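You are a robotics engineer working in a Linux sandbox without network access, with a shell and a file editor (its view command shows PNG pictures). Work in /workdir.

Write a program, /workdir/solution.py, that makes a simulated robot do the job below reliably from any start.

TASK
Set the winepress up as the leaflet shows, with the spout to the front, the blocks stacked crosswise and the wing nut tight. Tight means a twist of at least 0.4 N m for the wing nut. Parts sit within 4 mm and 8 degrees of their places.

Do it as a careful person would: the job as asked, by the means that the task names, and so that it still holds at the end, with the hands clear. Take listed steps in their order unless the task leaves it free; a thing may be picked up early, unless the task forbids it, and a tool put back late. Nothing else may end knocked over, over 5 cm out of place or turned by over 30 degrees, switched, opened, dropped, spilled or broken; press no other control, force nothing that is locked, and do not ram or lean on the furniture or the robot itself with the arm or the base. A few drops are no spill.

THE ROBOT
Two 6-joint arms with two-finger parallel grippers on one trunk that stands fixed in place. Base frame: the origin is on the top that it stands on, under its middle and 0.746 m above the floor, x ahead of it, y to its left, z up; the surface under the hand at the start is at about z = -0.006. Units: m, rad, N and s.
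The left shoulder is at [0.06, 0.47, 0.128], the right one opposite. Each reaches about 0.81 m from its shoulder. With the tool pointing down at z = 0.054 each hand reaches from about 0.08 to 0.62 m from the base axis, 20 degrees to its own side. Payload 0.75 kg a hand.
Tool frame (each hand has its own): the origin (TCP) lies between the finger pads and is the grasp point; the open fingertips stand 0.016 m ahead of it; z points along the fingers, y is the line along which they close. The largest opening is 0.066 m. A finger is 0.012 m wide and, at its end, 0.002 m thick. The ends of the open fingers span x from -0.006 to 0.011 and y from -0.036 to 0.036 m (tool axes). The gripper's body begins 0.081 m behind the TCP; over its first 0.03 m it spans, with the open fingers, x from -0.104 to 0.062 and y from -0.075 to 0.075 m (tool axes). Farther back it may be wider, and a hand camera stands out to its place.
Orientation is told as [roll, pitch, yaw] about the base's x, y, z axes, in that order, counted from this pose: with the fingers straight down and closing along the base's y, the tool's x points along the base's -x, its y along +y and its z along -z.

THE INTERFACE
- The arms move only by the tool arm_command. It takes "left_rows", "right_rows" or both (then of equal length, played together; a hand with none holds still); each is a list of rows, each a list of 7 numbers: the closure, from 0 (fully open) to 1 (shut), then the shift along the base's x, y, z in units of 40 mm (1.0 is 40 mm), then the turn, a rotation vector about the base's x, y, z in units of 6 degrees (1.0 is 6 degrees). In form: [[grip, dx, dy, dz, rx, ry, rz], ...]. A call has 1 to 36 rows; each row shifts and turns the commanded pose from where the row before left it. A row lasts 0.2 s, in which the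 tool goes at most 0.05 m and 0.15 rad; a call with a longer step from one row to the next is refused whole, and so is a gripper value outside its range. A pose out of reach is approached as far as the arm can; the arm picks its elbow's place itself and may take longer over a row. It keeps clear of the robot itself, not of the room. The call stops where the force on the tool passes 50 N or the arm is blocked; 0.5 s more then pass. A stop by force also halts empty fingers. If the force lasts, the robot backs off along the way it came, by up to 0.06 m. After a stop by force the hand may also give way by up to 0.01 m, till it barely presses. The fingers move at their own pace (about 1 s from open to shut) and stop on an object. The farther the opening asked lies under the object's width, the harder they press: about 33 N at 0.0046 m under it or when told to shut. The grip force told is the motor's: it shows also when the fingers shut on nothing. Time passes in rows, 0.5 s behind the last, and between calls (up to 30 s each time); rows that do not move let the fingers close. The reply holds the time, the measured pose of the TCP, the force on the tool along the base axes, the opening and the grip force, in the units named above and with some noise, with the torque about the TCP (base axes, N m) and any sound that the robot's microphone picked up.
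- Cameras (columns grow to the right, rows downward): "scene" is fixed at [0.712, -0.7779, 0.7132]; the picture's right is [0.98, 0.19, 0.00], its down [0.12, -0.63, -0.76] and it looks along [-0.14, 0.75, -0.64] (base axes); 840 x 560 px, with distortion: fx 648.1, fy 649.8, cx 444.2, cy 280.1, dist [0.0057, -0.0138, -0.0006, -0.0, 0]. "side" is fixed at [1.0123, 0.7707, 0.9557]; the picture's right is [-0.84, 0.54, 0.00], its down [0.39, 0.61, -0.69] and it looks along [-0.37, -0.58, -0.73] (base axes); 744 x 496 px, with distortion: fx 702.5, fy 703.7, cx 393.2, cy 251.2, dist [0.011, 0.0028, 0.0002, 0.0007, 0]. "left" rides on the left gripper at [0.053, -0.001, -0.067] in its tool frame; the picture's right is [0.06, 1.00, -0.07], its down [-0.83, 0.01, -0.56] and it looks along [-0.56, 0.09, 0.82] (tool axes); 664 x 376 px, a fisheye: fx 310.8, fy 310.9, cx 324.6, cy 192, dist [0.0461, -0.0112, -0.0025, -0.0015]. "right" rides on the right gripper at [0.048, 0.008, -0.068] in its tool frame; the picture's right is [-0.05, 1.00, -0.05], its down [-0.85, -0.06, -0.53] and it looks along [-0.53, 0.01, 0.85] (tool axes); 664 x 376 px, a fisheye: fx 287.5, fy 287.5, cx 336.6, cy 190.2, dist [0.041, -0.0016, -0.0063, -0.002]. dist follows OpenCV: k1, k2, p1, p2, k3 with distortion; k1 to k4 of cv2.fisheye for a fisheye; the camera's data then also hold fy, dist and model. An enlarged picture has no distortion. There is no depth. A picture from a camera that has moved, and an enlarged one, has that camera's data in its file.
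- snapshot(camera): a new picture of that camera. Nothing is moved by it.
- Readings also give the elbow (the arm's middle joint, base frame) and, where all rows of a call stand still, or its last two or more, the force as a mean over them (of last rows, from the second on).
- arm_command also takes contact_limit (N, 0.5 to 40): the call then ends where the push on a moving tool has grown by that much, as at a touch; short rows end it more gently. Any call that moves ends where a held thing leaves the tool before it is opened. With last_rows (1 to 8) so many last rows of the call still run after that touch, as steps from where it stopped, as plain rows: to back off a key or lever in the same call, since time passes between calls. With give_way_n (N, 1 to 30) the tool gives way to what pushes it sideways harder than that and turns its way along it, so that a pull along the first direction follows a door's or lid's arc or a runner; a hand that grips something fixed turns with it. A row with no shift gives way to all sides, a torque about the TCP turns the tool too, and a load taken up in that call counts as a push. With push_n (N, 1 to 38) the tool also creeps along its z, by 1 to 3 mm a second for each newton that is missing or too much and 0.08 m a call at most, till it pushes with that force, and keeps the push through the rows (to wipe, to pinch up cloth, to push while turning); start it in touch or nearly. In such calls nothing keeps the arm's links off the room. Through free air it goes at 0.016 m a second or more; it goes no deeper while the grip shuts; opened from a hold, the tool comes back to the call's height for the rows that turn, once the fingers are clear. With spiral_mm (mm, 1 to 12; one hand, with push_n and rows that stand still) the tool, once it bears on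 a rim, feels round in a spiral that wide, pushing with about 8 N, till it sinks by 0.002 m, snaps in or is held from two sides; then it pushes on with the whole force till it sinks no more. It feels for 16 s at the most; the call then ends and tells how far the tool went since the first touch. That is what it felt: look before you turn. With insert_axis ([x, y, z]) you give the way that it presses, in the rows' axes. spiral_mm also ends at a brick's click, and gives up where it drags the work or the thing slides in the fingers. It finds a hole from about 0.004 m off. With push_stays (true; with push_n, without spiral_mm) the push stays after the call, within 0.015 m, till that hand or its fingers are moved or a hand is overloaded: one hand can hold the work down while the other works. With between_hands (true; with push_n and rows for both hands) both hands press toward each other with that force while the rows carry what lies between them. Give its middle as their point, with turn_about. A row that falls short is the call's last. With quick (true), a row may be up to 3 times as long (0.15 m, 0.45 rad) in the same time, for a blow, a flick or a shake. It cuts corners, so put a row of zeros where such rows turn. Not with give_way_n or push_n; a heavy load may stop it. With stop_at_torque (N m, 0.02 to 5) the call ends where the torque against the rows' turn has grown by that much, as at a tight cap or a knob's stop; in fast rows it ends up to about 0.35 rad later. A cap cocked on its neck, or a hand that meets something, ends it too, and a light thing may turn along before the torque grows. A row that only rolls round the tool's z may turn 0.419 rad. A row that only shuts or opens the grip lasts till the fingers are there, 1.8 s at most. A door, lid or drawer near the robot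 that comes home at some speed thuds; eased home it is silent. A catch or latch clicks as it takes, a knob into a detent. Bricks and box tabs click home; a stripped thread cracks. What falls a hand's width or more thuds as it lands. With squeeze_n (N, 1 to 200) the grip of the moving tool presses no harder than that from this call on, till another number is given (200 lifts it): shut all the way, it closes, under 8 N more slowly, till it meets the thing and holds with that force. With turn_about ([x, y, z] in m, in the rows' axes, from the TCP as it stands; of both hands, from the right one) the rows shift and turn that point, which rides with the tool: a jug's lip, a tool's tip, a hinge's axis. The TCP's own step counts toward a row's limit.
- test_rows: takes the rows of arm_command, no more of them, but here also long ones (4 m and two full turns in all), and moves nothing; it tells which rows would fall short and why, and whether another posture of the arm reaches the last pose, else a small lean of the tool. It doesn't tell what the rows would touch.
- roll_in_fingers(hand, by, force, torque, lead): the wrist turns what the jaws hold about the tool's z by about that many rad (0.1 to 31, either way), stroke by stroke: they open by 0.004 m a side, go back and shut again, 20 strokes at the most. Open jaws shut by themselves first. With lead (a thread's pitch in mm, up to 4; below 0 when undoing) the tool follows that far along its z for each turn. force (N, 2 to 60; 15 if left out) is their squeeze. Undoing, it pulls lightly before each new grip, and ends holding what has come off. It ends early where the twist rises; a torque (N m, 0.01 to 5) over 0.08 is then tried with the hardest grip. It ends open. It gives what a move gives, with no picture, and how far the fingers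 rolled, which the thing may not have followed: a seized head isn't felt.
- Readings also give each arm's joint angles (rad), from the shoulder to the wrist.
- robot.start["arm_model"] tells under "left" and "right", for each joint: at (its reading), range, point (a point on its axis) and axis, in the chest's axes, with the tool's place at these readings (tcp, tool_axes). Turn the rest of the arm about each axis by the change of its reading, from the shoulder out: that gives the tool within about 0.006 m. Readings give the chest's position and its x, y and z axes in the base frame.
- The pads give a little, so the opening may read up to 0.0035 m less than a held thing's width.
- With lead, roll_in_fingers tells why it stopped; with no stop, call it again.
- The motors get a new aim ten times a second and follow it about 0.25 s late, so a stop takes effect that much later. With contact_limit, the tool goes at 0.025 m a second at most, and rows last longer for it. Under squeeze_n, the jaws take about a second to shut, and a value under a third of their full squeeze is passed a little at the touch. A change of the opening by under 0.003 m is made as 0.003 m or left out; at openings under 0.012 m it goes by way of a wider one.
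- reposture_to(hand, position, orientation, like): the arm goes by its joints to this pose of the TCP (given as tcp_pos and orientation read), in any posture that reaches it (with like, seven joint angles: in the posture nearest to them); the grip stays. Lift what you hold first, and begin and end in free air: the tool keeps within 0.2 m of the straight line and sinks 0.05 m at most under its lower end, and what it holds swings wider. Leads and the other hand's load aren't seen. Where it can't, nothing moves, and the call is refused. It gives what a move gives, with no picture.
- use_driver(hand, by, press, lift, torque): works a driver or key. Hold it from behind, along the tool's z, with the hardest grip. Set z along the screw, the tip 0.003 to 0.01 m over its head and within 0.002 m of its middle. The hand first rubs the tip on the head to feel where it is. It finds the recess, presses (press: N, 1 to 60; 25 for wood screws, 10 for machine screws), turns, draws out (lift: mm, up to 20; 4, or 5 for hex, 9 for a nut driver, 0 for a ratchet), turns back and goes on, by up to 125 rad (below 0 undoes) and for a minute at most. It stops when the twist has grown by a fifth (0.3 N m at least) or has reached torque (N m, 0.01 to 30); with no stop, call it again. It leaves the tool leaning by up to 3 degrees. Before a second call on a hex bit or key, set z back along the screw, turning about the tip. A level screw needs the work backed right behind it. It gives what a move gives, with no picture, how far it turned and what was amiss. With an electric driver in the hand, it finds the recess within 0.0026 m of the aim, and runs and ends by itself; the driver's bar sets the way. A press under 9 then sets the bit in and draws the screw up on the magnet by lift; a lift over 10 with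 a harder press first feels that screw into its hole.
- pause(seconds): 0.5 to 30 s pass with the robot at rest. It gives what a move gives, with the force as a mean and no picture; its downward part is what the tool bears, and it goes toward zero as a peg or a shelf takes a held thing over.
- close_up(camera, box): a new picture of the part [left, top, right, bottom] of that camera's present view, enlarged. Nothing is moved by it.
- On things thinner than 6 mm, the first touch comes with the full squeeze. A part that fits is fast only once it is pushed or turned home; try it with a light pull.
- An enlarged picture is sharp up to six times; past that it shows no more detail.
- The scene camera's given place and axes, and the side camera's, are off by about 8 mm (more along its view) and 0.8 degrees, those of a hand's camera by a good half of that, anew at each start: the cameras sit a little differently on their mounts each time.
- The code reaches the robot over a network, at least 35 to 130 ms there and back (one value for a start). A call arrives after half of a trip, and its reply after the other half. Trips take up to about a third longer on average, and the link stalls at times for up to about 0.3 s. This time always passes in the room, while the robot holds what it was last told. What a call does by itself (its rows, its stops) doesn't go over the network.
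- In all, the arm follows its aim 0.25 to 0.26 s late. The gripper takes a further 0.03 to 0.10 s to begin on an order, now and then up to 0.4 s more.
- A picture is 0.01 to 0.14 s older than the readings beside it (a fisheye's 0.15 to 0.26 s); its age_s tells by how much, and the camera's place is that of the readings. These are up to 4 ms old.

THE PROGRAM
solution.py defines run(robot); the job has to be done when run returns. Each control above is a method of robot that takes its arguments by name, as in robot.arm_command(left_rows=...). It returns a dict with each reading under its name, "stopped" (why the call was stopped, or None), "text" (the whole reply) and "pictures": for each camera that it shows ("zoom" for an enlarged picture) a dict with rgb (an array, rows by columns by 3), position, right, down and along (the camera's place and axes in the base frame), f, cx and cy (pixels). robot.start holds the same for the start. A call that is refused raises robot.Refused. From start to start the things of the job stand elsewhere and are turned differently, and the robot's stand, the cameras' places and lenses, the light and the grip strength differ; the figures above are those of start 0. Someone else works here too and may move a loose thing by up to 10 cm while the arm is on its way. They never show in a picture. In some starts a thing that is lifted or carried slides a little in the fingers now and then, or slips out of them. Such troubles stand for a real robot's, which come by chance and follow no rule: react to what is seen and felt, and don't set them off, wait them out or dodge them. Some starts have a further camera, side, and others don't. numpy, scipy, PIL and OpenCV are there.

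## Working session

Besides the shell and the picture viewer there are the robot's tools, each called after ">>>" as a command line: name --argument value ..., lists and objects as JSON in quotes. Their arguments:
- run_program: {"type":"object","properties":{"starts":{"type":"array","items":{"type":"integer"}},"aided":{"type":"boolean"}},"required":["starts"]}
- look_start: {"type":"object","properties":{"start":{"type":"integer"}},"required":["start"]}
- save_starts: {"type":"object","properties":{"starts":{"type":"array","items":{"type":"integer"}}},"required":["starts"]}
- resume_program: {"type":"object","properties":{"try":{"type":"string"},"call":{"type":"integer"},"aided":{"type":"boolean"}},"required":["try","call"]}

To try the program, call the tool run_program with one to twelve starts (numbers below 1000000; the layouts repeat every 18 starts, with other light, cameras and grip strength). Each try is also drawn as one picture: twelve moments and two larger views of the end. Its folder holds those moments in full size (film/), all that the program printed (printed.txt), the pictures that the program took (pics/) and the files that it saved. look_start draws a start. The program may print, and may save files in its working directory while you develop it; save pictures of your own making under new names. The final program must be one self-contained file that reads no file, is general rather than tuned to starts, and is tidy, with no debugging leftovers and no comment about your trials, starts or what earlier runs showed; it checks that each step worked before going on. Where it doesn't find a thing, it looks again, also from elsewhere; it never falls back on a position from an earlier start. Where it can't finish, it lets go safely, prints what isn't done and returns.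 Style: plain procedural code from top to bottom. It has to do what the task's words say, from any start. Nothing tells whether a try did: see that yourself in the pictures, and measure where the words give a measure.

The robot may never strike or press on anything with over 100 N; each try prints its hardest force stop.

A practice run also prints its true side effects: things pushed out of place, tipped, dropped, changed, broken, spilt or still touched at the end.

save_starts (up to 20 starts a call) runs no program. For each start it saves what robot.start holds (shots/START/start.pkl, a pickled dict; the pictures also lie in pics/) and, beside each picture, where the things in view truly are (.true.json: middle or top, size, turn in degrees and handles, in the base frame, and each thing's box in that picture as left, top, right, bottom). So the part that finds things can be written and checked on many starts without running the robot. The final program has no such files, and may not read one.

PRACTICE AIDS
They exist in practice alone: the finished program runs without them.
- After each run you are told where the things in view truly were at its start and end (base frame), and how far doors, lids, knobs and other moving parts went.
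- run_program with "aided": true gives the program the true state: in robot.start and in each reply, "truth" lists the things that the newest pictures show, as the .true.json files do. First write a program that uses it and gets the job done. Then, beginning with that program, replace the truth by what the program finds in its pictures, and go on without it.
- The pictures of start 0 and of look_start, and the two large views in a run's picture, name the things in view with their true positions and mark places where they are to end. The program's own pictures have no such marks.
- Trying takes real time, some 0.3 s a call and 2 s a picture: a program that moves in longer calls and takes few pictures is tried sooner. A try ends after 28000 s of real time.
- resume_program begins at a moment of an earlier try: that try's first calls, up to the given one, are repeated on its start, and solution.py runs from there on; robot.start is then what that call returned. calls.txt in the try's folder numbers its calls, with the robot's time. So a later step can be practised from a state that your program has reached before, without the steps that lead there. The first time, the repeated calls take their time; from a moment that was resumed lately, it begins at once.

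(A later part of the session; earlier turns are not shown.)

```bash
cd /workdir && cat src/a_geometry.py src/e_motion.py
```

```text
"""Sets the winepress up: pan, basket, half moons, crossed blocks, plate and a tight wing nut.

One Kalman filter holds the places of the things and cameras and the errors of the arms. It is fed by
fitting edge models of the things to the pictures. Poses are 4 x 4 matrices; units are m and rad.
"""
import cv2
import numpy as np
from scipy.spatial import cKDTree
from scipy.spatial.transform import Rotation

X, Y, Z = np.eye(3)
DEG = np.pi / 180
HANDS = ("left", "right")


# ---------------------------------------------------------------- poses

def turn(vector):
    return Rotation.from_rotvec(vector).as_matrix()


def frame(place=(0, 0, 0), axes=np.eye(3)):
    place, axes = np.asarray(place, float), np.asarray(axes)
    pose = np.zeros(np.broadcast_shapes(place.shape[:-1], axes.shape[:-2]) + (4, 4))
    pose[..., :3, :3], pose[..., :3, 3], pose[..., 3, 3] = axes, place, 1
    return pose


def about(axis, angle):
    """The turn about a unit axis as a pose, for one angle or for many."""
    (x, y, z), angle = axis, np.asarray(angle)[..., None, None]
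    cross = np.array([[0, -z, y, 0], [z, 0, -x, 0], [-y, x, 0, 0], [0, 0, 0, 0]])
    return np.eye(4) + np.sin(angle) * cross + (1 - np.cos(angle)) * (cross @ cross)


def inverse(pose):
    return np.linalg.inv(pose)


def apply(pose, points):
    return points @ np.swapaxes(pose[..., :3, :3], -1, -2) + (pose[:3, 3] if pose.ndim == 2 else pose[..., None, :3, 3])


def nudged(pose, step):
    """The pose shifted, and turned about its own origin, by six numbers in its parent's axes."""
    return frame(pose[..., :3, 3] + step[..., :3], turn(step[..., 3:]) @ pose[..., :3, :3])


def difference(pose, origin):
    return np.r_[pose[:3, 3] - origin[:3, 3], Rotation.from_matrix(pose[:3, :3] @ origin[:3, :3].T).as_rotvec()]


def raised(pose, height):
    return frame(Z * height) @ pose


def norm(vector):
    return np.linalg.norm(vector, axis=-1)


def unit(vector):
    return vector / np.maximum(norm(vector), 1e-12)[..., None]


def heading(pose):
    return np.arctan2(pose[1, 0], pose[0, 0])


def wrapped(angle, period=2 * np.pi):
    return (angle + period / 2) % period - period / 2


# ---------------------------------------------------------------- shapes, given in mm

def edge(start, end, face_a, face_b, spacing=2.0):
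    """Samples of a straight edge: point, direction and the normals of the two faces that meet in it."""
    count = max(1, round(norm(end - start) / spacing))
    points = start + (np.arange(count)[:, None] + 0.5) / count * (end - start)
    return np.stack(np.broadcast_arrays(points, unit(end - start), face_a, face_b), 1)


def loft(low, high):
    """Edge samples and triangles of the solid between two polygons in space."""
    low, high = np.array(low, float), np.array(high, float)
    if np.cross(low, np.roll(low, -1, 0)).sum(0) @ (high - low).sum(0) < 0:
        low, high = high, low
    low_next, high_next = np.roll(low, -1, 0), np.roll(high, -1, 0)
    sides = unit(np.cross(high_next - low, high - low_next))
    bottom, top = unit(np.cross(low_next, low).sum(0)), unit(np.cross(high, high_next).sum(0))
    edges, faces = [], []
    for i, (a, b, c, d) in enumerate(zip(low, low_next, high_next, high)):
        edges += [edge(a, b, sides[i], bottom), edge(d, c, sides[i], top), edge(a, d, sides[i - 1], sides[i])]
        faces += [[a, b, c], [a, c, d], [high.mean(0), d, c], [low.mean(0), b, a]]
    return np.concatenate(edges), np.array(faces)


def prism(outline, low, high):
    return loft([(*p, low) for p in outline], [(*p, high) for p in outline])


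def box(x0, x1, y0, y1, z0, z1):
    return prism([(x0, y0), (x1, y0), (x1, y1), (x0, y1)], z0, z1)


def fin(outline, width, degrees):
    """An upright slab with a (radius, height) outline that points the given way."""
    return loft(*[apply(about(Z, degrees * DEG), np.array([(r, y, z) for r, z in outline])) for y in (-width / 2, width / 2)])


def swept(point, angles):
    return np.c_[point[0] * np.cos(angles), point[0] * np.sin(angles), np.full(len(angles), point[1])]


def lathe(outline, gap=0.0):
    """A (radius, height) outline swept about z, but for a gap around -y."""
    outline = np.array(outline, float)
    following = np.roll(outline, -1, 0)
    along = unit(following - outline)
    outward = along[:, ::-1] * [1, -1]
    facets = np.linspace(gap, 2 * np.pi - gap, 49) - np.pi / 2
    middles = (facets[1:] + facets[:-1]) / 2
    edges, faces = [], []
    for i, (a, b) in enumerate(zip(outline, following)):
        ring_a, ring_b = swept(a, facets[::2]), swept(b, facets[::2])
        if a[0] > 0:
            angles = np.linspace(facets[0], facets[-1], max(16, round(np.pi * a[0])), endpoint=False)
            edges.append(np.stack([swept(a, angles), swept((1, 0), angles + np.pi / 2),
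                                   swept(outward[i - 1], angles), swept(outward[i], angles)], 1))
            faces.append(np.stack([ring_a[:-1], ring_a[1:], ring_b[1:]], 1))
        if b[0] > 0:
            faces.append(np.stack([ring_a[:-1], ring_b[1:], ring_b[:-1]], 1))
        if a[0] > 0 and abs(outward[i, 0]) > 0.3:
            for point in np.linspace(a, b, 2 * max(1, round(norm(b - a) / 2)) + 1)[1::2]:
                edges.append(np.stack([swept(point, middles), swept(along[i], middles),
                                       swept(outward[i], facets[:-1]), swept(outward[i], facets[1:])], 1))
    return np.concatenate(edges), np.concatenate(faces)


def shape(*pieces, size=(0, 0, 0), grain=0.002):
    """Edges to fit, faces that hide and skin points to keep clear of. size tells which factors scale its axes."""
    edges = np.concatenate([piece[0] for piece in pieces])
    faces = np.concatenate([piece[1] for piece in pieces]) / 1000
    areas = norm(np.cross(faces[:, 1] - faces[:, 0], faces[:, 2] - faces[:, 0])) / 2
    random = np.random.default_rng(0)
    chosen = random.choice(faces, int(areas.sum() / grain ** 2), p=areas / areas.sum())
    skin = np.einsum("ni,nij->nj", random.dirichlet((1, 1, 1), len(chosen)), chosen)
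    return {"points": edges[:, 0] / 1000, "along": edges[:, 1], "face_a": edges[:, 2], "face_b": edges[:, 3],
            "sharp": (edges[:, 2] * edges[:, 3]).sum(1) < 0.8, "faces": faces, "skin": skin, "size": list(size)}


# ---------------------------------------------------------------- moving an arm

STIFFNESS = np.array([200, 137, 310, 80, 130, 40])
TORQUE_NOISE = np.array([0.8, 0.8, 0.5, 0.1, 0.1, 0.1])
PAD = np.array([0.003, 0, 0.009])
FULL_OPENING = 0.066


def send(hand, steps):
    """Plays rows of shifts and turns with the present closure."""
    rows = [[state["closure"][hand], *map(float, step / np.repeat([0.04, 6 * DEG], 3))] for step in steps]
    for first in range(0, len(rows), 36):
        note(state["robot"].arm_command(**{f"{hand}_rows": rows[first:first + 36]}))
        if state["reply"]["stopped"]:
            raise Trouble(f"the {hand} arm stopped: {state['reply']['stopped']}")


def open_to(hand, opening):
    closure = float(np.clip(1 - opening / FULL_OPENING, 0, 1))
    if abs(closure - state["closure"][hand]) > 0.02:
        state["closure"][hand] = closure
        send(hand, np.zeros((3, 6)))


def weight(hand):
    """Force and torque about the TCP from what the hand holds."""
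    name = held(hand)
    if name is None:
        return np.zeros(6)
    force = -9.81 * state["mass"][kind(name)] * Z
    return np.r_[force, np.cross(place(name)[:3, 3] - tool(hand)[:3, 3], force)]


def torque_bounds(hand, joints):
    """The motor torques at which the joints begin to turn backward and forward."""
    pose, lifting = links(hand, joints)[2], -jacobian(hand, joints).T @ weight(hand)
    reach = norm((apply(pose, -HAND_LENGTH * Z) - SHOULDER[hand])[:2])
    middle = np.array([0, 0.34 - 2.7 * reach, -0.2, 0, 0, 0]) + lifting
    width = np.array([0.45, 0.45 + 5.3 * reach, 1.7, 0.1, 0.35, 0.08]) + 0.2 * np.abs(lifting)
    return np.array([middle - width, middle + width])


def motor_torques(hand):
    """What the motors spend now. The robot tells the part that goes into friction as a force at the wrist."""
    force = np.array(state["reply"].get(f"{hand}_mean force", reading(hand, "ft_force")))
    torque = reading(hand, "torque") - np.cross(HAND_LENGTH * read_pose(hand)[:3, 2], force - weight(hand)[:3])
    return -jacobian(hand, read_joints(hand)).T @ np.r_[force, torque]


def drive(hand, path):
    """Follows joint angles, a row each. The aim leads every joint by what it takes to overcome its friction."""
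    last, torque = read_joints(hand), motor_torques(hand)
    surprise = torque - (state["aim"].get(hand, last) - last) * STIFFNESS
    lead, senses = torque - 0.65 * np.clip(surprise, -TORQUE_NOISE, TORQUE_NOISE), np.zeros(6)
    aims = [last + lead / STIFFNESS]
    for joints in path:
        backward, forward = torque_bounds(hand, joints)
        moving = np.abs(joints - last) > 0.0012
        senses = np.where(moving, np.sign(joints - last), senses)
        lead = np.select([senses < 0, senses > 0], [backward, forward], np.clip(lead, backward, forward))
        if len(aims) == 1:
            aims.append(last + lead / STIFFNESS)
        last, aim = np.where(moving, joints, last), joints + lead / STIFFNESS
        step = difference(*links(hand, np.array([aim, aims[-1]]))[2])
        aims += list(np.linspace(aims[-1], aim, int(max(norm(step[:3]) / 0.046, norm(step[3:]) / 0.14)) + 2)[1:])
    state["aim"][hand] = aims[-1]
    poses = links(hand, np.array(aims + aims[-1:] * 2))[2]
    send(hand, [difference(b, a) for a, b in zip(poses, poses[1:])])


def weigh(hand):
    """Learns the mass of a part from the torque with which the shoulder has just lifted it."""
    what, lever = kind(held(hand)), norm((place(held(hand))[:3, 3] - SHOULDER[hand])[:2])
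    more = (torque_bounds(hand, read_joints(hand))[0] - motor_torques(hand))[1] / (11.8 * lever)
    state["mass"][what] = np.clip(state["mass"][what] + more / (1 + (0.2 / MASS[what]) ** 2), 0.5 * MASS[what], 1.4 * MASS[what])


def glide(hand, pose, stride=0.012):
    """Goes to a pose so that the tool, or the part that it holds, moves in a straight line."""
    pivot = state["belief"].get(held(hand), frame())
    step = difference(pose @ pivot, tool(hand) @ pivot)
    count = int(max(norm(step[:3]) / stride, norm(step[3:]) / (5 * stride))) + 1
    path = joints_for(hand, nudged(tool(hand) @ pivot, step * np.arange(1, count + 1)[:, None] / count) @ inverse(pivot))
    if not np.isfinite(strain(path, spare=0)).all() or np.abs(np.diff([read_joints(hand), *path], axis=0)).max() > 0.7:
        raise Trouble(f"out of the {hand} arm's reach")
    drive(hand, path)


def settle(hand, pose, level=0.0009, height=0.0015):
    """Glides to a pose and corrects until the readings are within these bounds of it. Tells whether they are."""
    for _ in range(5):
        miss = difference(pose, tool(hand))
        if norm(miss[:2]) < level and abs(miss[2]) < height and norm(miss[3:]) < 0.012:
            return True
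        glide(hand, pose)
    return False


# ---------------------------------------------------------------- keeping clear

LOWEST = np.array([-2.5, -1.2, 0.8, -2.9, 0.12, -2.95])
HIGHEST = np.array([2.5, 1.19, 2.8, 2.9, 1.97, 2.95])
BERTH = 0.03
TIP_POINTS = SHAPES["finger+"]["points"][SHAPES["finger+"]["sharp"]]


def strain(joints, spare=1.0):
    """A cost that grows toward the joints' limits, the stretched elbow and the straight wrist, and is infinite at them."""
    room = np.minimum(joints - LOWEST, HIGHEST - joints) - spare * np.array([0.1, 0.03, 0.13, 0.15, 0.12, 0.15])
    cost = (np.maximum(1 - room / [0.3, 0.15, 0.25, 0.8, 0.25, 0.5], 0) ** 2) @ [1, 1, 2, 1, 1, 1]
    return np.where((room > 0).all(-1), cost, np.inf)


def skin(name):
    return SHAPES[kind(name)]["skin"] * factors(name)


def middle_of(name):
    return apply(place(name), skin(name).mean(0))


def obstacles(*without):
    return cKDTree(np.vstack([-Z] + [apply(place(name), skin(name)) for name in known(THINGS[1:]) if name not in without]))


def over_board(points, border=0.0):
    return (np.abs(apply(inverse(place("board")), points)[..., :2]) < factors("board")[:2] * BOARD_SIZE / 2 - border).all(-1)


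def clearance(points, tree, horizon):
    ground = place("board")[2, 3] - 0.0115 * ~over_board(points, -0.005) if known(["board"]) else 0.02
    return np.minimum(tree.query(points, distance_upper_bound=horizon)[0], points[..., 2] - ground)


def room(hand, joints, opening, tree, horizon, load=np.zeros((0, 3))):
    """For each posture, how far the points of the fingertips and the load, and the arm's balls, are from other things."""
    centres, radii = body(hand, joints, opening)
    tips = TIP_POINTS + Y * opening / 2
    balls = np.zeros(centres.shape[:2])
    for group in (radii < 0.02, radii >= 0.02):
        balls[:, group] = clearance(centres[:, group], tree, 1.45 * radii[group].max() + horizon) - radii[group]
    return clearance(apply(tool(hand, joints), np.concatenate([tips, tips * [1, -1, 1], load])), tree, horizon), balls, radii


def crowding(hand, joints, opening, tree):
    """For each posture a cost that is 0 with room to spare and passes 1 about where the arm touches something."""
    tips, balls, radii = room(hand, joints, opening, tree, 0.004)
    return 0.5 * (np.maximum(1 - tips / 0.004, 0) ** 2).sum(1) + 2 * (np.maximum(1 - balls / (0.45 * radii), 0) ** 2).sum(1)


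def least_room(hand, joints, opening, tree):
    name = held(hand)
    load = apply(state["belief"][name], skin(name)[:400]) if name else np.zeros((0, 3))
    return np.hstack(room(hand, joints, opening, tree, BERTH, load)[:2]).min(1, initial=BERTH)


def arms_apart(hand, joints, other_joints):
    """The least distance between one arm in any of these postures and the other arm."""
    (mine, my_radii), (its, its_radii) = body(hand, joints, FULL_OPENING), body(other(hand), other_joints, FULL_OPENING)
    return np.nanmin(norm(mine[:, :, None] - its) - my_radii[:, None] - its_radii, initial=1.0)


def lifted(hand, pose, height, reach=0.555):
    """The pose raised, and drawn toward the shoulder as far as it takes to keep the wrist within reach."""
    wrist = apply(raised(pose, height), -HAND_LENGTH * Z) - SHOULDER[hand]
    excess = max(norm(wrist[:2]) - np.sqrt(max(reach ** 2 - wrist[2] ** 2, 0.02)), 0) if height else 0
    return frame(-excess * unit(wrist * [1, 1, 0])) @ raised(pose, height)


def eased(hand, pose):
    """The pose tilted outward by a few degrees if that keeps the elbow from stretching."""
    angles = np.arange(0, 11, 2) * DEG
    poses = nudged(pose, angles[:, None] * np.r_[0, 0, 0, unit(np.cross(pose[:3, 3] - SHOULDER[hand], Z))])
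    return poses[(strain(joints_for(hand, poses), 0.2) + 25 * angles).argmin()]


def route(hand, corners, stride):
    """Joint angles through these corners, in steps that move the tool by about a stride."""
    path = []
    for start, end in zip(corners, corners[1:]):
        poses = links(hand, np.linspace(start, end, 6))[2]
        steps = np.array([difference(b, a) for a, b in zip(poses, poses[1:])])
        count = int(np.ceil(max(norm(steps[:, :3]).sum(), norm(steps[:, 3:]).sum() / 4, np.abs(end - start).max() / 5) / stride - 0.05))
        path += list(np.linspace(start, end, count + 1)[1:])
    return np.array(path or [corners[-1]])


def exits(hand, joints, tree):
    """Ways out from a posture as lists of postures: upward by some heights, also after a step into the roomiest direction."""
    pose, firsts, ways = tool(hand, joints), [[joints]], []
    for step in ((0.035, 0.035), (0.05, 0.01), (0.085, 0.01)):
        steps = swept(step, np.arange(12) * np.pi / 6 + heading(pose))
        paths = [joints_for(hand, frame(steps * part) @ pose) for part in (0.25, 0.5, 0.75, 1)]
        usable = np.isfinite(strain(np.array(paths), spare=0)).all(0)
        if usable.any():
            free = sum(np.sqrt(np.maximum(least_room(hand, path[usable], reading(hand, "finger_gap"), tree), 0)) for path in paths)
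            firsts.append([joints, paths[-1][usable][(free - 0.003 * strain(paths[-1][usable], spare=0)).argmax()]])
    for first in firsts:
        ups = [joints_for(hand, lifted(hand, tool(hand, first[-1]), height)) for height in (0.04, 0.1, 0.16, 0.22, 0.28)]
        ways += [first] + [first + [up] for up in ups if np.isfinite(strain(up, spare=0))]
    return ways


def travel(hand, pose):
    """Goes to a pose by a short way that keeps the arm and its load clear."""
    start, end, tree = read_joints(hand), joints_for(hand, pose), obstacles(held(hand))
    if not np.isfinite(strain(end, spare=0)):
        raise Trouble(f"out of the {hand} arm's reach")
    ends = np.array([start, end])
    free_at_ends = least_room(hand, ends, reading(hand, "finger_gap"), tree)

    def length(way):
        return norm(np.diff(tool(hand, np.array(way))[:, :3, 3], axis=0)).sum()

    def risk(way):
        path = route(hand, way, 0.012)
        from_ends = norm(tool(hand, path)[:, None, :3, 3] - tool(hand, ends)[:, :3, 3])
        wanted = (free_at_ends + from_ends / 3).min(1, initial=BERTH)
        free = least_room(hand, path, reading(hand, "finger_gap"), tree)
        blocked = (free < np.minimum(wanted - 0.006, 0.004)).any() or arms_apart(hand, path[2::3], read_joints(other(hand))) < 0.025
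        return np.inf if blocked else (np.maximum(wanted - free, 0) ** 3).sum() / 0.02 ** 3

    outs, ins = [[(risk(way), way) for way in exits(hand, joints, tree)] for joints in ends]
    ways = [(a + b + length(out + back[::-1]), out, back) for a, out in outs for b, back in ins]
    best = (np.inf, None)
    for least, out, back in sorted(ways, key=lambda way: way[0]):
        if least < best[0]:
            best = min(best, (least + risk([out[-1], back[-1]]), out + back[::-1]), key=lambda way: way[0])
    if best[1] is None:
        raise Trouble(f"no free way for the {hand} arm")
    drive(hand, route(hand, best[1], 0.018 if held(hand) else 0.028))
```

```bash
cd /workdir && cat src/f_plan.py
```

```text
# ---------------------------------------------------------------- choosing grips

WIDTHS = {"pan": [0.003], "basket": [0.004], "moon": [0.014], "block": [0.02], "plate": [0.0282], "nut": [0.03, 0.0093], "stand": [0.017]}
SEAT = {"pan": 0.034, "basket": 0.038, "moon": 0.095, "lower": 0.125, "upper": 0.145, "plate": 0.165, "nut": 0.1975}
TILTS = np.array([-30, -15, 0, 15, 27, 37, 45, 52, 61]) * DEG
MEETING_POINT = np.array([0.35, 0, 0.26])


def pinches(what):
    """Where a kind of thing can be pinched: (x, y, z) in mm, the azimuth along the pinched faces in degrees, and a cost."""
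    around = range(0, 360, 15)
    if what == "pan":
        return [(*swept((75.5, 15.5), np.array([a * DEG]))[0], a + side, 0) for a in around if abs(a - 270) > 20 for side in (90, -90)]
    if what == "basket":
        return [(*swept((51.4, 68), np.array([a * DEG]))[0], a + side, 0) for a in around if 20 < a % 180 < 160 for side in (90, -90)]
    if what == "moon":
        return [(25, y, 21.5, a, (y / 35) ** 2) for y in (-22, -11, 0, 11, 22) for a in (90, -90)]
    if what == "block":
        return [(x, 0, 11.5, a, (x / 50) ** 2) for x in (-32, -22, -11, 0, 11, 22, 32) for a in (0, 180)]
    if what == "plate":
        return [(0, 0, 18, a, 0) for a in around]
    if what == "stand":
        return [(*swept((86, 10), np.array([a * DEG]))[0], a + 180, 0) for a in (90, 210, 330)]
    hub = [(0, 0, 13, a + side, (a / 35) ** 2) for a in (-30, -15, 0, 15, 30) for side in (0, 180)]
    return hub + [(x, 0, 25, a, 1.5) for x in (-35, 35) for a in (0, 180)]


def grips(name, lean=0.0):
    """All grips as tool poses in the thing's axes, leaning sideways by so much, and their costs."""
    table = np.array(pinches(kind(name)))
    pinch = frame(table[:, :3] * scale() / 1000) @ about(Z, table[:, 3] * DEG) @ about(X, lean)
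    poses = pinch[:, None] @ pointing(0, TILTS) @ frame(-PAD)
    return poses.reshape(-1, 4, 4), (table[:, 4:] + ((TILTS - 0.4) / 1.0) ** 2).ravel()


def opening_for(name):
    return max(WIDTHS[kind(name)]) * scale() + 0.012


def holding(hand, pose):
    """The tool's pose that gives the held part this pose."""
    return pose @ inverse(state["belief"][held(hand)])


def hover_height(name, goal):
    """How far over its place, given in the stand's axes, a part is lined up."""
    if kind(name) == "moon":
        return 0.027
    return SPINDLE_TOP * scale() - goal[2, 3] + 0.007 if norm(goal[:2, 3]) < 0.008 else 0.012


def backed_off(pose):
    """From where a hand looks at its grip before it takes it, and where it goes after letting go."""
    return raised(pose, 0.025) @ frame(Z * -0.045)


def overload(joints, mass):
    """A cost that grows as lifting this mass takes the shoulder to the end of its strength."""
    upper, fore, pose = links("left", joints)
    elbow, wrist, tcp = [norm((at - upper)[..., :2, 3]) for at in (fore, fore @ frame(X * FOREARM), pose)]
    return np.fmax((7 * elbow + 15 * wrist + (4 + 11.8 * mass) * tcp - 15) / 0.4, 0) ** 2


def strains(poses, rise, mass, spare):
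    """The strain for each hand at tool poses and on the way up from them."""
    ways, result = (poses, backed_off(poses), *[raised(poses, height) for height in np.arange(rise, 0, -0.07)]), []
    for hand in HANDS:
        joints = [joints_for(hand, way) for way in ways]
        result.append(strain(np.array(joints), spare * (1 + mass)).max(0) + overload(joints[0], mass))
    return np.stack(result, -2)


def on_own_side(poses, spare):
    """For each hand, whether at these tool poses it leaves the other side of the meeting point free."""
    result = []
    for hand, side in zip(HANDS, (1, -1)):
        centres, radii = body(hand, joints_for(hand, poses), 0.04)
        result.append(np.minimum((side * centres[..., 1] - radii).min(-1), side * (poses @ frame(PAD))[..., 1, 3]) > 0.017 * spare)
    return np.stack(result, -2)


def grip_crowding(name, pose, hand, tools, rise, tree):
    """The crowding of tool poses by the other things, on the way up too, and by the gripped thing at its pose."""
    joints = joints_for(hand, tools)
    ways = [joints, joints_for(hand, backed_off(tools))] + [joints_for(hand, raised(tools, height)) for height in np.arange(rise, 0, -0.05)]
    by_others = np.max([crowding(hand, way, opening_for(name), tree) for way in ways], 0)
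    total = by_others + 0.5 * crowding(hand, joints, opening_for(name), cKDTree(apply(pose, skin(name))))
    return total + np.clip(total - 1, 0, 3)


def level_poses(name, spots):
    """Upright poses of a part over each of these spots, turned every way."""
    return (frame(spots)[:, None] @ about(Z, np.arange(0, 360, 30) * DEG) @ frame(-skin(name).mean(0) * [1, 1, 0])).reshape(-1, 4, 4)


def free_poses(name, tree):
    """Poses on the board at which a part can be put down to be gripped anew."""
    grid = np.array([(x, y, 0) for x in np.linspace(-0.33, 0.33, 13) for y in (-0.11, -0.04, 0.04, 0.11)])
    spots = np.vstack([apply(place("board"), grid), [*middle_of(name)[:2], place("board")[2, 3]]])
    poses = level_poses(name, spots[over_board(spots, 0.04) & (tree.query(spots + 0.01 * Z)[0] > 0.03)])
    return poses[np.isinf(tree.query(apply(poses, skin(name)[:150]), distance_upper_bound=0.015)[0]).all(1)]


def likeness(poses, pose):
    return np.exp(-(((poses - pose) / [0.4, 0.4, 0.4, 0.03]) ** 2).sum((-1, -2)))


def cheapest_way(costs, starts, arrived, aloft):
    """The (pose, hand, grip) of each taking and leaving on the cheapest way, and the cost of going on from each taking."""
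    onward = np.where(arrived[:, None], 0, np.full(costs.shape[:2], np.inf))
    for _ in range(3):
        leaving = (costs + (costs + onward[..., None]).min(0)).min(2)
        leaving = np.where(aloft[:, None], leaving[:, ::-1], leaving.min(1, keepdims=True))
        onward[~starts & ~arrived] = leaving[~starts & ~arrived]
    ahead = costs + onward[..., None]
    total, stops = costs + ahead.min(0), []
    at = total[starts].min((1, 2)).argmin()
    while total[at].min() < 25 and not arrived[at]:
        hand = 1 - stops[-1][1] if stops and aloft[at] else total[at].min(1).argmin()
        grip = total[at, hand].argmin()
        stops += [(at, hand, grip), (ahead[:, hand, grip].argmin(), hand, grip)]
        at = stops[-1][0]
    return stops, total


def plan(name, goals, regrips):
    """The first leg of the cheapest way to bring a part to one of its goals, which are given in the stand's axes.

    Gives the cost, the hand, the grip, the pose to bring the part to, and the goal if that pose is one. With regrips,
    it may be put down or passed to the other hand. Crowding is dear to work out, so it is added along the best way only.
    """
    holder, tree, (level, grip_costs) = carrier(name), obstacles(name), grips(name)
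    leans = np.array([0, -10, 10, -20, 20] if kind(name) in ("moon", "block") and not holder else [0]) * DEG
    groups = [[place(name)] * len(leans), [place("stand") @ goal for goal in goals]]
    groups += [level_poses(name, [MEETING_POINT]), free_poses(name, tree)] if regrips else []
    poses, group = np.concatenate(groups), np.repeat(range(len(groups)), [len(members) for members in groups])
    starts, arrived, aloft = group == 0, group == 1, (group == 2) | (group == 0) & bool(holder)
    tools, spare = poses[:, None] @ level, np.ones((len(level), 1))
    tools[starts] = [place(name) @ grips(name, lean)[0] for lean in leans]
    if holder:
        tools[:, 0], grip_costs[0], spare[0] = holding(holder, poses), 0, 0.4
    rise, mass = max(hover_height(name, goals[0]), 0.025), state["mass"][kind(name)]
    costs = strains(tools, 0, mass, spare)
    costs[arrived] = strains(tools[arrived], rise, mass, spare)
    costs[aloft] += np.where(on_own_side(tools[aloft], spare[:, 0]), 0, np.inf)
    costs[starts] += (leans[:, None, None] / 0.25) ** 2
    costs += np.choose(group, [0, 0, 0.8, 1.3 + 1.5 * norm(poses[:, :2, 3] - poses[0, :2, 3])])[:, None, None] + grip_costs / 2
    for hand, pose, grip in state["tried"]:
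        costs[:, HANDS.index(hand)] += 1.5 * likeness(poses, pose)[:, None] * likeness(tools, pose @ grip)
    checked = np.zeros(costs.shape, bool)
    if holder:
        kept = 0, HANDS.index(holder), 0
        costs[kept[:2] if norm(middle_of(name) - skin(name).mean(0) * Z - MEETING_POINT) < 0.02 else 0] = np.inf
        costs[kept], checked[kept] = 0, True
    while True:
        stops, total = cheapest_way(costs, starts, arrived, aloft)
        if not stops:
            return np.inf, None, None, None, None
        if all(checked[stop] for stop in stops):
            (at, hand, grip), to = stops[0], stops[1][0]
            return total[stops[0]], HANDS[hand], inverse(poses[at]) @ tools[at, grip], poses[to], goals[to - len(leans)] if arrived[to] else None
        for at, hand, grip in [stop for stop in stops if not checked[stop]]:
            likely = np.argsort(np.where(checked[at, hand], np.inf, total[at, hand]))[:12]
            batch = np.unique([grip, *likely[np.isfinite(total[at, hand, likely]) & ~checked[at, hand, likely]]])
            costs[at, hand, batch] += grip_crowding(name, poses[at], HANDS[hand], tools[at, batch], rise if arrived[at] else 0.025, tree)
            checked[at, hand, batch] = True


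def best_plan(name, goals):
    direct = plan(name, goals, False)
    return direct if direct[0] < 2.6 else plan(name, goals, True)


def places(step):
    """The places that the leaflet shows for a step, in the stand's axes: for each one, the poses that are alike."""
    def poses(x, y, *turns):
        return [frame(np.array([x, y, SEAT[step]]) * scale()) @ about(Z, degrees * DEG) for degrees in turns]
    if step == "pan":
        return [poses(0, 0, 0)]
    if step == "basket":
        return [poses(0, 0, 0, 180)]
    if step == "moon":
        return [poses(0, 0, 0), poses(0, 0, 180)]
    if step == "lower":
        return [poses(0, 0.022, 0, 180), poses(0, -0.022, 0, 180)]
    if step == "upper":
        return [poses(0.022, 0, 90, 270), poses(-0.022, 0, 90, 270)]
    return [poses(0, 0, *range(0, 360, 15))]
```

```bash
cd /workdir && cat src/g_skills.py
```

```text
# ---------------------------------------------------------------- watching

JUMP = np.array([0.007] * 3 + [0.1] * 3)
FAR_JUMP = np.array([0.04] * 3 + [0.2] * 3)
FLAT = np.array([1, 1, 0, 0, 0, 1])
POOR_MATCH = 0.22


def learn(view):
    """Fits the fingers with what they hold and the things that lie about. Gives how well each one matches.

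    The stand answers for all that is on it.
    """
    groups, matches = [fingers(hand) + known([held(hand)]) for hand in sorted(HANDS, key=lambda hand: hand != view["camera"])], {}
    groups.insert(int(view["camera"] in HANDS), [name for name in known(THINGS[2:]) if not carrier(name)])
    for group in filter(None, groups):
        matches.update(fit(view, group))
    if matches.keys() & stack():
        matches["stand"] = max(matches.get(name, 0) for name in stack())
    state["matches"].update(matches)
    return matches


def views_of(name, hand, *further, radius=0.12):
    """The whole view of a hand's camera, and enlarged views of a thing from further cameras."""
    return [picture(hand), *filter(None, [picture(camera, middle_of(name), radius) for camera in further])]


def jumped(name, views, jump):
    """Where a thing is if it has jumped, as from a slip or a push, and matches clearly better there. The stand takes its load along."""
    names, calm, scores = stack() if name == "stand" else [name], saved(), []
    shown = sorted(((visible_edges(view, names)[2].sum(), view) for view in views), key=lambda pair: -pair[0])
    for spread in (0 * jump, jump * (FLAT if name == "stand" else 1)):
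        loosen(names, spread, middle_of(name))
        matches = [np.mean(list(fit(view, names).values()) or 0) for _, view in shown]
        scores.append(np.average([*matches, 0], weights=[*(weight for weight, _ in shown), 10]))
        found = {part: state["belief"][part] for part in names}
        state.update(calm)
    return found if scores[1] > max(scores[0] + 0.06, GOOD_MATCH) else {}


def follow(suspects, views, jump=JUMP):
    """Learns from pictures in which these things may have jumped. Gives the best match of each one that should show."""
    before, matches = saved(), [learn(view) for view in views]
    jumps = list(filter(None, [jumped(name, views, jump) for name in suspects]))
    if jumps:
        state.update(before)
        for found in jumps:
            state["belief"].update(found)
            loosen(list(found), JUMP / 3 * (FLAT if "stand" in found else 1))
        matches = [learn(view) for view in views]
    return {name: max(match.get(name, 0) for match in matches) for name in set().union(*matches)}


def sees(name, hand, *further, jump=JUMP):
    """Whether any of these cameras shows a thing about where it is believed."""
    return follow([name], views_of(name, hand, *further, radius=0.1 + 3 * jump[0]), jump).get(name, 0) >= GOOD_MATCH


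def check_turn(name, views):
    """Sets the belief right if a round thing is turned otherwise than it says."""
    pose = best_turned(name, place(name), views)
    if norm(difference(pose, place(name))) > 0.01:
        state["belief"][name] = pose
        loosen([name], [0.001, 0.001, 0, 0, 0, 0.1])
        follow([name], views)


def forget(names):
    for name in names:
        del state["belief"][name], state["matches"][name]
    raise Trouble(f"the {kind(names[0])} is not where it was")


def check_places(hand):
    """Looks again at whatever matched poorly of late. A part that is gone is forgotten, and the press is sought nearby."""
    for name in known(THINGS[2:]):
        doubted = state["matches"].get(name, 1) < POOR_MATCH and not carrier(name) and name not in state["seats"]
        if doubted and not sees(name, hand, "scene"):
            if name == "stand":
                sees(name, other(hand), "scene", hand, jump=FAR_JUMP)
                raise Trouble("the stand is not where it was")
            forget([name])


def find_again(name, hand):
    """Makes sure from nearby that a thing and its neighbours still are where they were."""
    loosen([name], 0.001 * SLID)
    if not sees(name, hand):
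        state["matches"][name] = 0
    check_places(hand)


def stand_by(hand, busy_poses, swing=0.0):
    """Parks a hand where its camera watches the stand, out of the way of these poses of the other hand."""
    centre, busy = place("stand")[:3, 3], joints_for(other(hand), np.array(busy_poses))
    azimuth = bearing(hand, centre) - swing * np.sign(SHOULDER[hand][1])
    for distance, tilt in ((0.22, 32), (0.28, 35), (0.34, 35), (0.40, 20)):
        pose = frame(centre + 0.29 * Z) @ about(Z, azimuth) @ frame(-distance * X) @ pointing(0, tilt * DEG)
        if arms_apart(other(hand), busy, joints_for(hand, pose)) > 0.07:
            break
    open_to(hand, FULL_OPENING)
    if norm(difference(pose, tool(hand))) > 0.04:
        travel(hand, pose)
        learn(picture(hand))


# ---------------------------------------------------------------- handling a part

def holds(hand, name):
    gap = reading(hand, "finger_gap")
    return gap > 0.0008 and any(abs(gap + 0.0015 - width * scale()) < 0.004 for width in WIDTHS[kind(name)])


def check_hold(hand, *cameras):
    """Makes sure that the part is still in the fingers, and looks how it sits there."""
    name = held(hand)
    if not holds(hand, name):
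        raise Trouble(f"the {kind(name)} has slipped out of the fingers")
    loosen([name], [0.0007] * 3 + [0.02] * 3, apply(tool(hand), PAD))
    if not sees(name, hand, *cameras):
        loosen([name], [0.003] * 3 + [0.1] * 3, apply(tool(hand), PAD))
        if not sees(name, hand, other(hand), "scene"):
            raise Trouble(f"the {kind(name)} does not show in the fingers")


def grasp(name, hand, grip):
    """Looks at a thing from nearby and shuts the fingers on it."""
    start = backed_off(place(name) @ grip)
    roomy = least_room(hand, joints_for(hand, start)[None], FULL_OPENING, obstacles())[0] > 0.012
    open_to(hand, FULL_OPENING if roomy else opening_for(name))
    travel(hand, start)
    find_again(name, hand)
    open_to(hand, opening_for(name))
    settle(hand, raised(place(name) @ grip, 0.016) @ frame(-0.01 * Z), 0.002, 0.004)
    settle(hand, place(name) @ grip, 0.0015)
    open_to(hand, 0)
    if not holds(hand, name):
        raise Trouble(f"the fingers did not close on the {kind(name)}")


def release(hand, name):
    """Takes the strain off the arm, opens the fingers just enough and draws them away."""
    drive(hand, [read_joints(hand)])
    open_to(hand, opening_for(name))
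    glide(hand, backed_off(tool(hand)))


def pick(name, hand, grip):
    """Takes a part with this grip, from where it lies or from the other hand."""
    giver = carrier(name)
    grasp(name, hand, grip)
    hand_over(name, hand)
    loosen([name], [0.0015] * 3 + [0.03, 0.03, 0.08], apply(tool(hand), PAD))
    if giver:
        release(giver, name)
    else:
        glide(hand, raised(tool(hand), 0.025), 0.006)
        weigh(hand)
    check_hold(hand)


def let_go(hand):
    name = held(hand)
    hand_over(name, None)
    release(hand, name)
    loosen([name], [0.0015] * 3 + [0.04] * 3)


def carry(hand, pose):
    """Brings the held part to a pose. One that is on the spindle is drawn straight off it first."""
    rise = hover_height(held(hand), inverse(place("stand")) @ place(held(hand)))
    if norm(difference(place(held(hand)), place("stand"))[:2]) < 0.008 and rise > 0:
        glide(hand, raised(tool(hand), rise), 0.006)
    travel(hand, holding(hand, pose))


def put_down(hand, pose):
    name = held(hand)
    carry(hand, raised(pose, 0.02))
    check_hold(hand, "scene")
    settle(hand, holding(hand, raised(pose, 0.006)), 0.003, 0.002)
    glide(hand, holding(hand, raised(pose, -0.001)), 0.003)
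    let_go(hand)
    rest_on(name, "board", 0)
    sees(name, hand, "scene")


def hold_out(hand, pose):
    carry(hand, pose)
    settle(hand, holding(hand, pose), 0.004, 0.006)
    check_hold(hand, other(hand))


def on_stand(goal, height=0.0):
    """A goal in the base frame."""
    return raised(place("stand") @ goal, height)


def line_up(hand, goal, height):
    """Brings the held part over its goal, looking and correcting in turn."""
    for _ in range(4):
        settle(hand, holding(hand, on_stand(goal, height)))
        check_hold(hand, other(hand), "scene")
        check_places(other(hand))
        miss = difference(on_stand(goal, height), place(held(hand)))
        if norm(miss[:2]) < 0.0013 and norm(miss[3:]) < 0.03:
            return


def sinks(hand, goal, height):
    """Lowers the held part to a height over its goal, circling a little if it catches. Tells whether it got there."""
    name, target = held(hand), holding(hand, on_stand(goal, height))
    glide(hand, target, 0.005)
    for radius in (0.002, 0.0035, None):
        if place(name)[2, 3] < on_stand(goal, height)[2, 3] + 0.005:
            check_hold(hand, other(hand))
            return True
        if radius:
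            drive(hand, joints_for(hand, frame([*swept((radius, 0), np.linspace(0, 2 * np.pi, 9)), 0 * Z]) @ target))
    return False


def put_on(hand, goal):
    """Sets the held part on the press. One that is over its place already is not lifted any higher."""
    name = held(hand)
    hover, offset = hover_height(name, goal), difference(place(name), on_stand(goal))
    if norm(offset[:2]) < 0.008 and offset[2] < hover - 0.007:
        hover = max(offset[2], 0.024)
    else:
        beside = {"moon": frame(0.012 * X), "block": frame(0.008 * unit(-inverse(goal)[:3, 3] * Y))}.get(kind(name), frame())
        travel(hand, eased(hand, holding(hand, on_stand(goal @ beside, hover + 0.018))))
    loosen(stack(), 0.0007 * SLID)
    check_hold(hand, other(hand), "scene")
    check_places(other(hand))
    if kind(name) == "moon":
        stages = [(goal @ frame(-0.001 * X), hover), (goal @ frame(-0.0007 * X), 0.01), (goal, 0.002)]
    elif kind(name) == "block":
        stages = [(goal, 0.008), (goal, 0.002)]
    else:
        stages = [(goal, hover)] + [(goal, height) for height in np.linspace(hover - 0.02, 0.003, int(hover / 0.045) + 1)]
    for _ in range(3):
        line_up(hand, *stages[0])
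        if all(sinks(hand, *stage) for stage in stages[1:]):
            break
        glide(hand, holding(hand, on_stand(*stages[0])), 0.006)
    else:
        raise Trouble(f"the {kind(name)} does not go down to its place")
    if kind(name) != "nut":
        settle(hand, holding(hand, on_stand(*stages[-1])), 0.0011, 0.003)
    glide(hand, holding(hand, on_stand(goal, -0.001)), 0.003)
    for names in [stack()] + [[below] for below in stack()[1:]]:
        loosen(names, 0.0005 * SLID)
    let_go(hand)
    state["placed"].append(name)


def sits(name, goal, distance, angle):
    """Whether a part is believed to be within this distance and angle of its goal."""
    centre = frame(skin(name).mean(0))
    miss = difference(place(name) @ centre, on_stand(goal) @ centre)
    leaning = np.arccos(min(place(name)[:3, 2] @ place("stand")[:3, 2], 1))
    return norm(miss[:3]) < distance and (leaning if kind(name) in ("plate", "nut") else norm(miss[3:])) < angle


def sits_well(name, goal):
    """Whether a part has room to spare within its bounds. Less is asked of one that the spindle centres or that was set anew."""
    distance = 0.0019 + 0.0004 * state["placed"].count(name) if name in LOOSE_FITS else 0.0035
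    return sits(name, goal, min(distance, 0.0035), 5 * DEG)


def vacant(step):
    """The places of a step that are not taken yet."""
    seats = [seat for seated, seat in state["seats"].values() if seated == step]
    return [slot for slot in places(step) if not any(norm(difference(goal, seat)) < 0.015 for goal in slot for seat in seats)]


def from_spindle(name):
    return norm((middle_of(name) - place("stand")[:3, 3])[:2])


def move_on(name, goals):
    """Takes a part one leg further toward one of these goals. Gives the hand, and the goal once the part is there."""
    cost, hand, grip, pose, goal = best_plan(name, goals)
    if cost > 4 and name == "nut" and not carrier(name) and from_spindle(name) > 0.07 and points_nut():
        return hand, None
    if hand is None:
        raise Trouble(f"no grip on the {kind(name)} leads to its place")
    state["tried"].append((hand, pose if held(hand) else place(name), grip))
    if not held(other(hand)):
        stand_by(other(hand), [raised(end @ grip, height) for end in (place(name), pose) for height in (0, 0.1, 0.2)])
    if held(hand) != name:
        pick(name, hand, grip)
        return hand, None
    if goal is not None and norm(goal[:2, 3]) < 0.07:
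        put_on(hand, goal)
    elif pose[2, 3] > 0.1:
        hold_out(hand, pose)
    else:
        put_down(hand, pose)
    return hand, goal


def aside(name, centre):
    """Free poses on the board that are well away from this point."""
    poses = free_poses(name, obstacles(name))
    poses = poses[norm(poses[:, :3, 3] - centre) > 0.18]
    if len(poses) == 0:
        raise Trouble(f"there is no free spot for the {kind(name)}")
    return poses


def move_aside(name, centre):
    if all(move_on(name, inverse(place("stand")) @ aside(name, centre))[1] is None for _ in range(6)):
        raise Trouble(f"the {kind(name)} does not get to a free spot")


def review(name, hand, step, goal):
    """Looks how a part has come to sit, and whether those beside and under it have stayed in their places."""
    near = [part for part, (seated, _) in state["seats"].items() if part in LOOSE_FITS and SEAT[step] - SEAT[seated] < 0.035]
    views = views_of(name, hand, other(hand), "scene")
    matches = follow([name, *near], views)
    if name in ("pan", "basket"):
        check_turn(name, views)
    if matches.get(name, 0) >= GOOD_MATCH and sits_well(name, goal):
        state["seats"][name], state["tried"] = (step, goal), []
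    gone = [part for part in near if part in BLOCKS and matches.get(part, 1) < POOR_MATCH]
    for part in near:
        seated, seat = state["seats"][part]
        if part in gone or not (sits_well(part, seat) if seated == step else sits(part, seat, 0.0035, 7 * DEG)):
            del state["seats"][part]
    lowest = min([SEAT[open_step] for open_step in SEAT if vacant(open_step)], default=np.inf)
    state["seats"] = {part: seat for part, seat in state["seats"].items() if SEAT[seat[0]] <= lowest}
    if gone:
        forget(gone)


def advance(step):
    """Does the next leg of a step. What is in a hand or lies loose on the press comes first, then what lies nearest to it."""
    what, names = "block" if step in ("lower", "upper") else step, [name for name in known(PARTS) if name not in stack()]
    begun = [name for name in names if carrier(name) or from_spindle(name) < 0.07]
    begun.sort(key=lambda name: (not carrier(name), -middle_of(name)[2]))
    name = next(iter(begun + sorted((name for name in names if kind(name) == what), key=from_spindle)), None)
    if name is None:
        raise Trouble(f"no {what} is to be found")
    goals = [goal for slot in vacant(step) for goal in slot if kind(name) == what and not overlaps(name, on_stand(goal), begun)]
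    if not goals:
        return move_aside(name, place("stand")[:3, 3])
    hand, goal = move_on(name, goals)
    if goal is not None:
        review(name, hand, step, goal)


def fill(step):
    """Goes on until the places of this step, and of all before it, are taken."""
    for _ in range(30):
        if vacant(step):
            advance(next(earlier for earlier in SEAT if vacant(earlier)))
```

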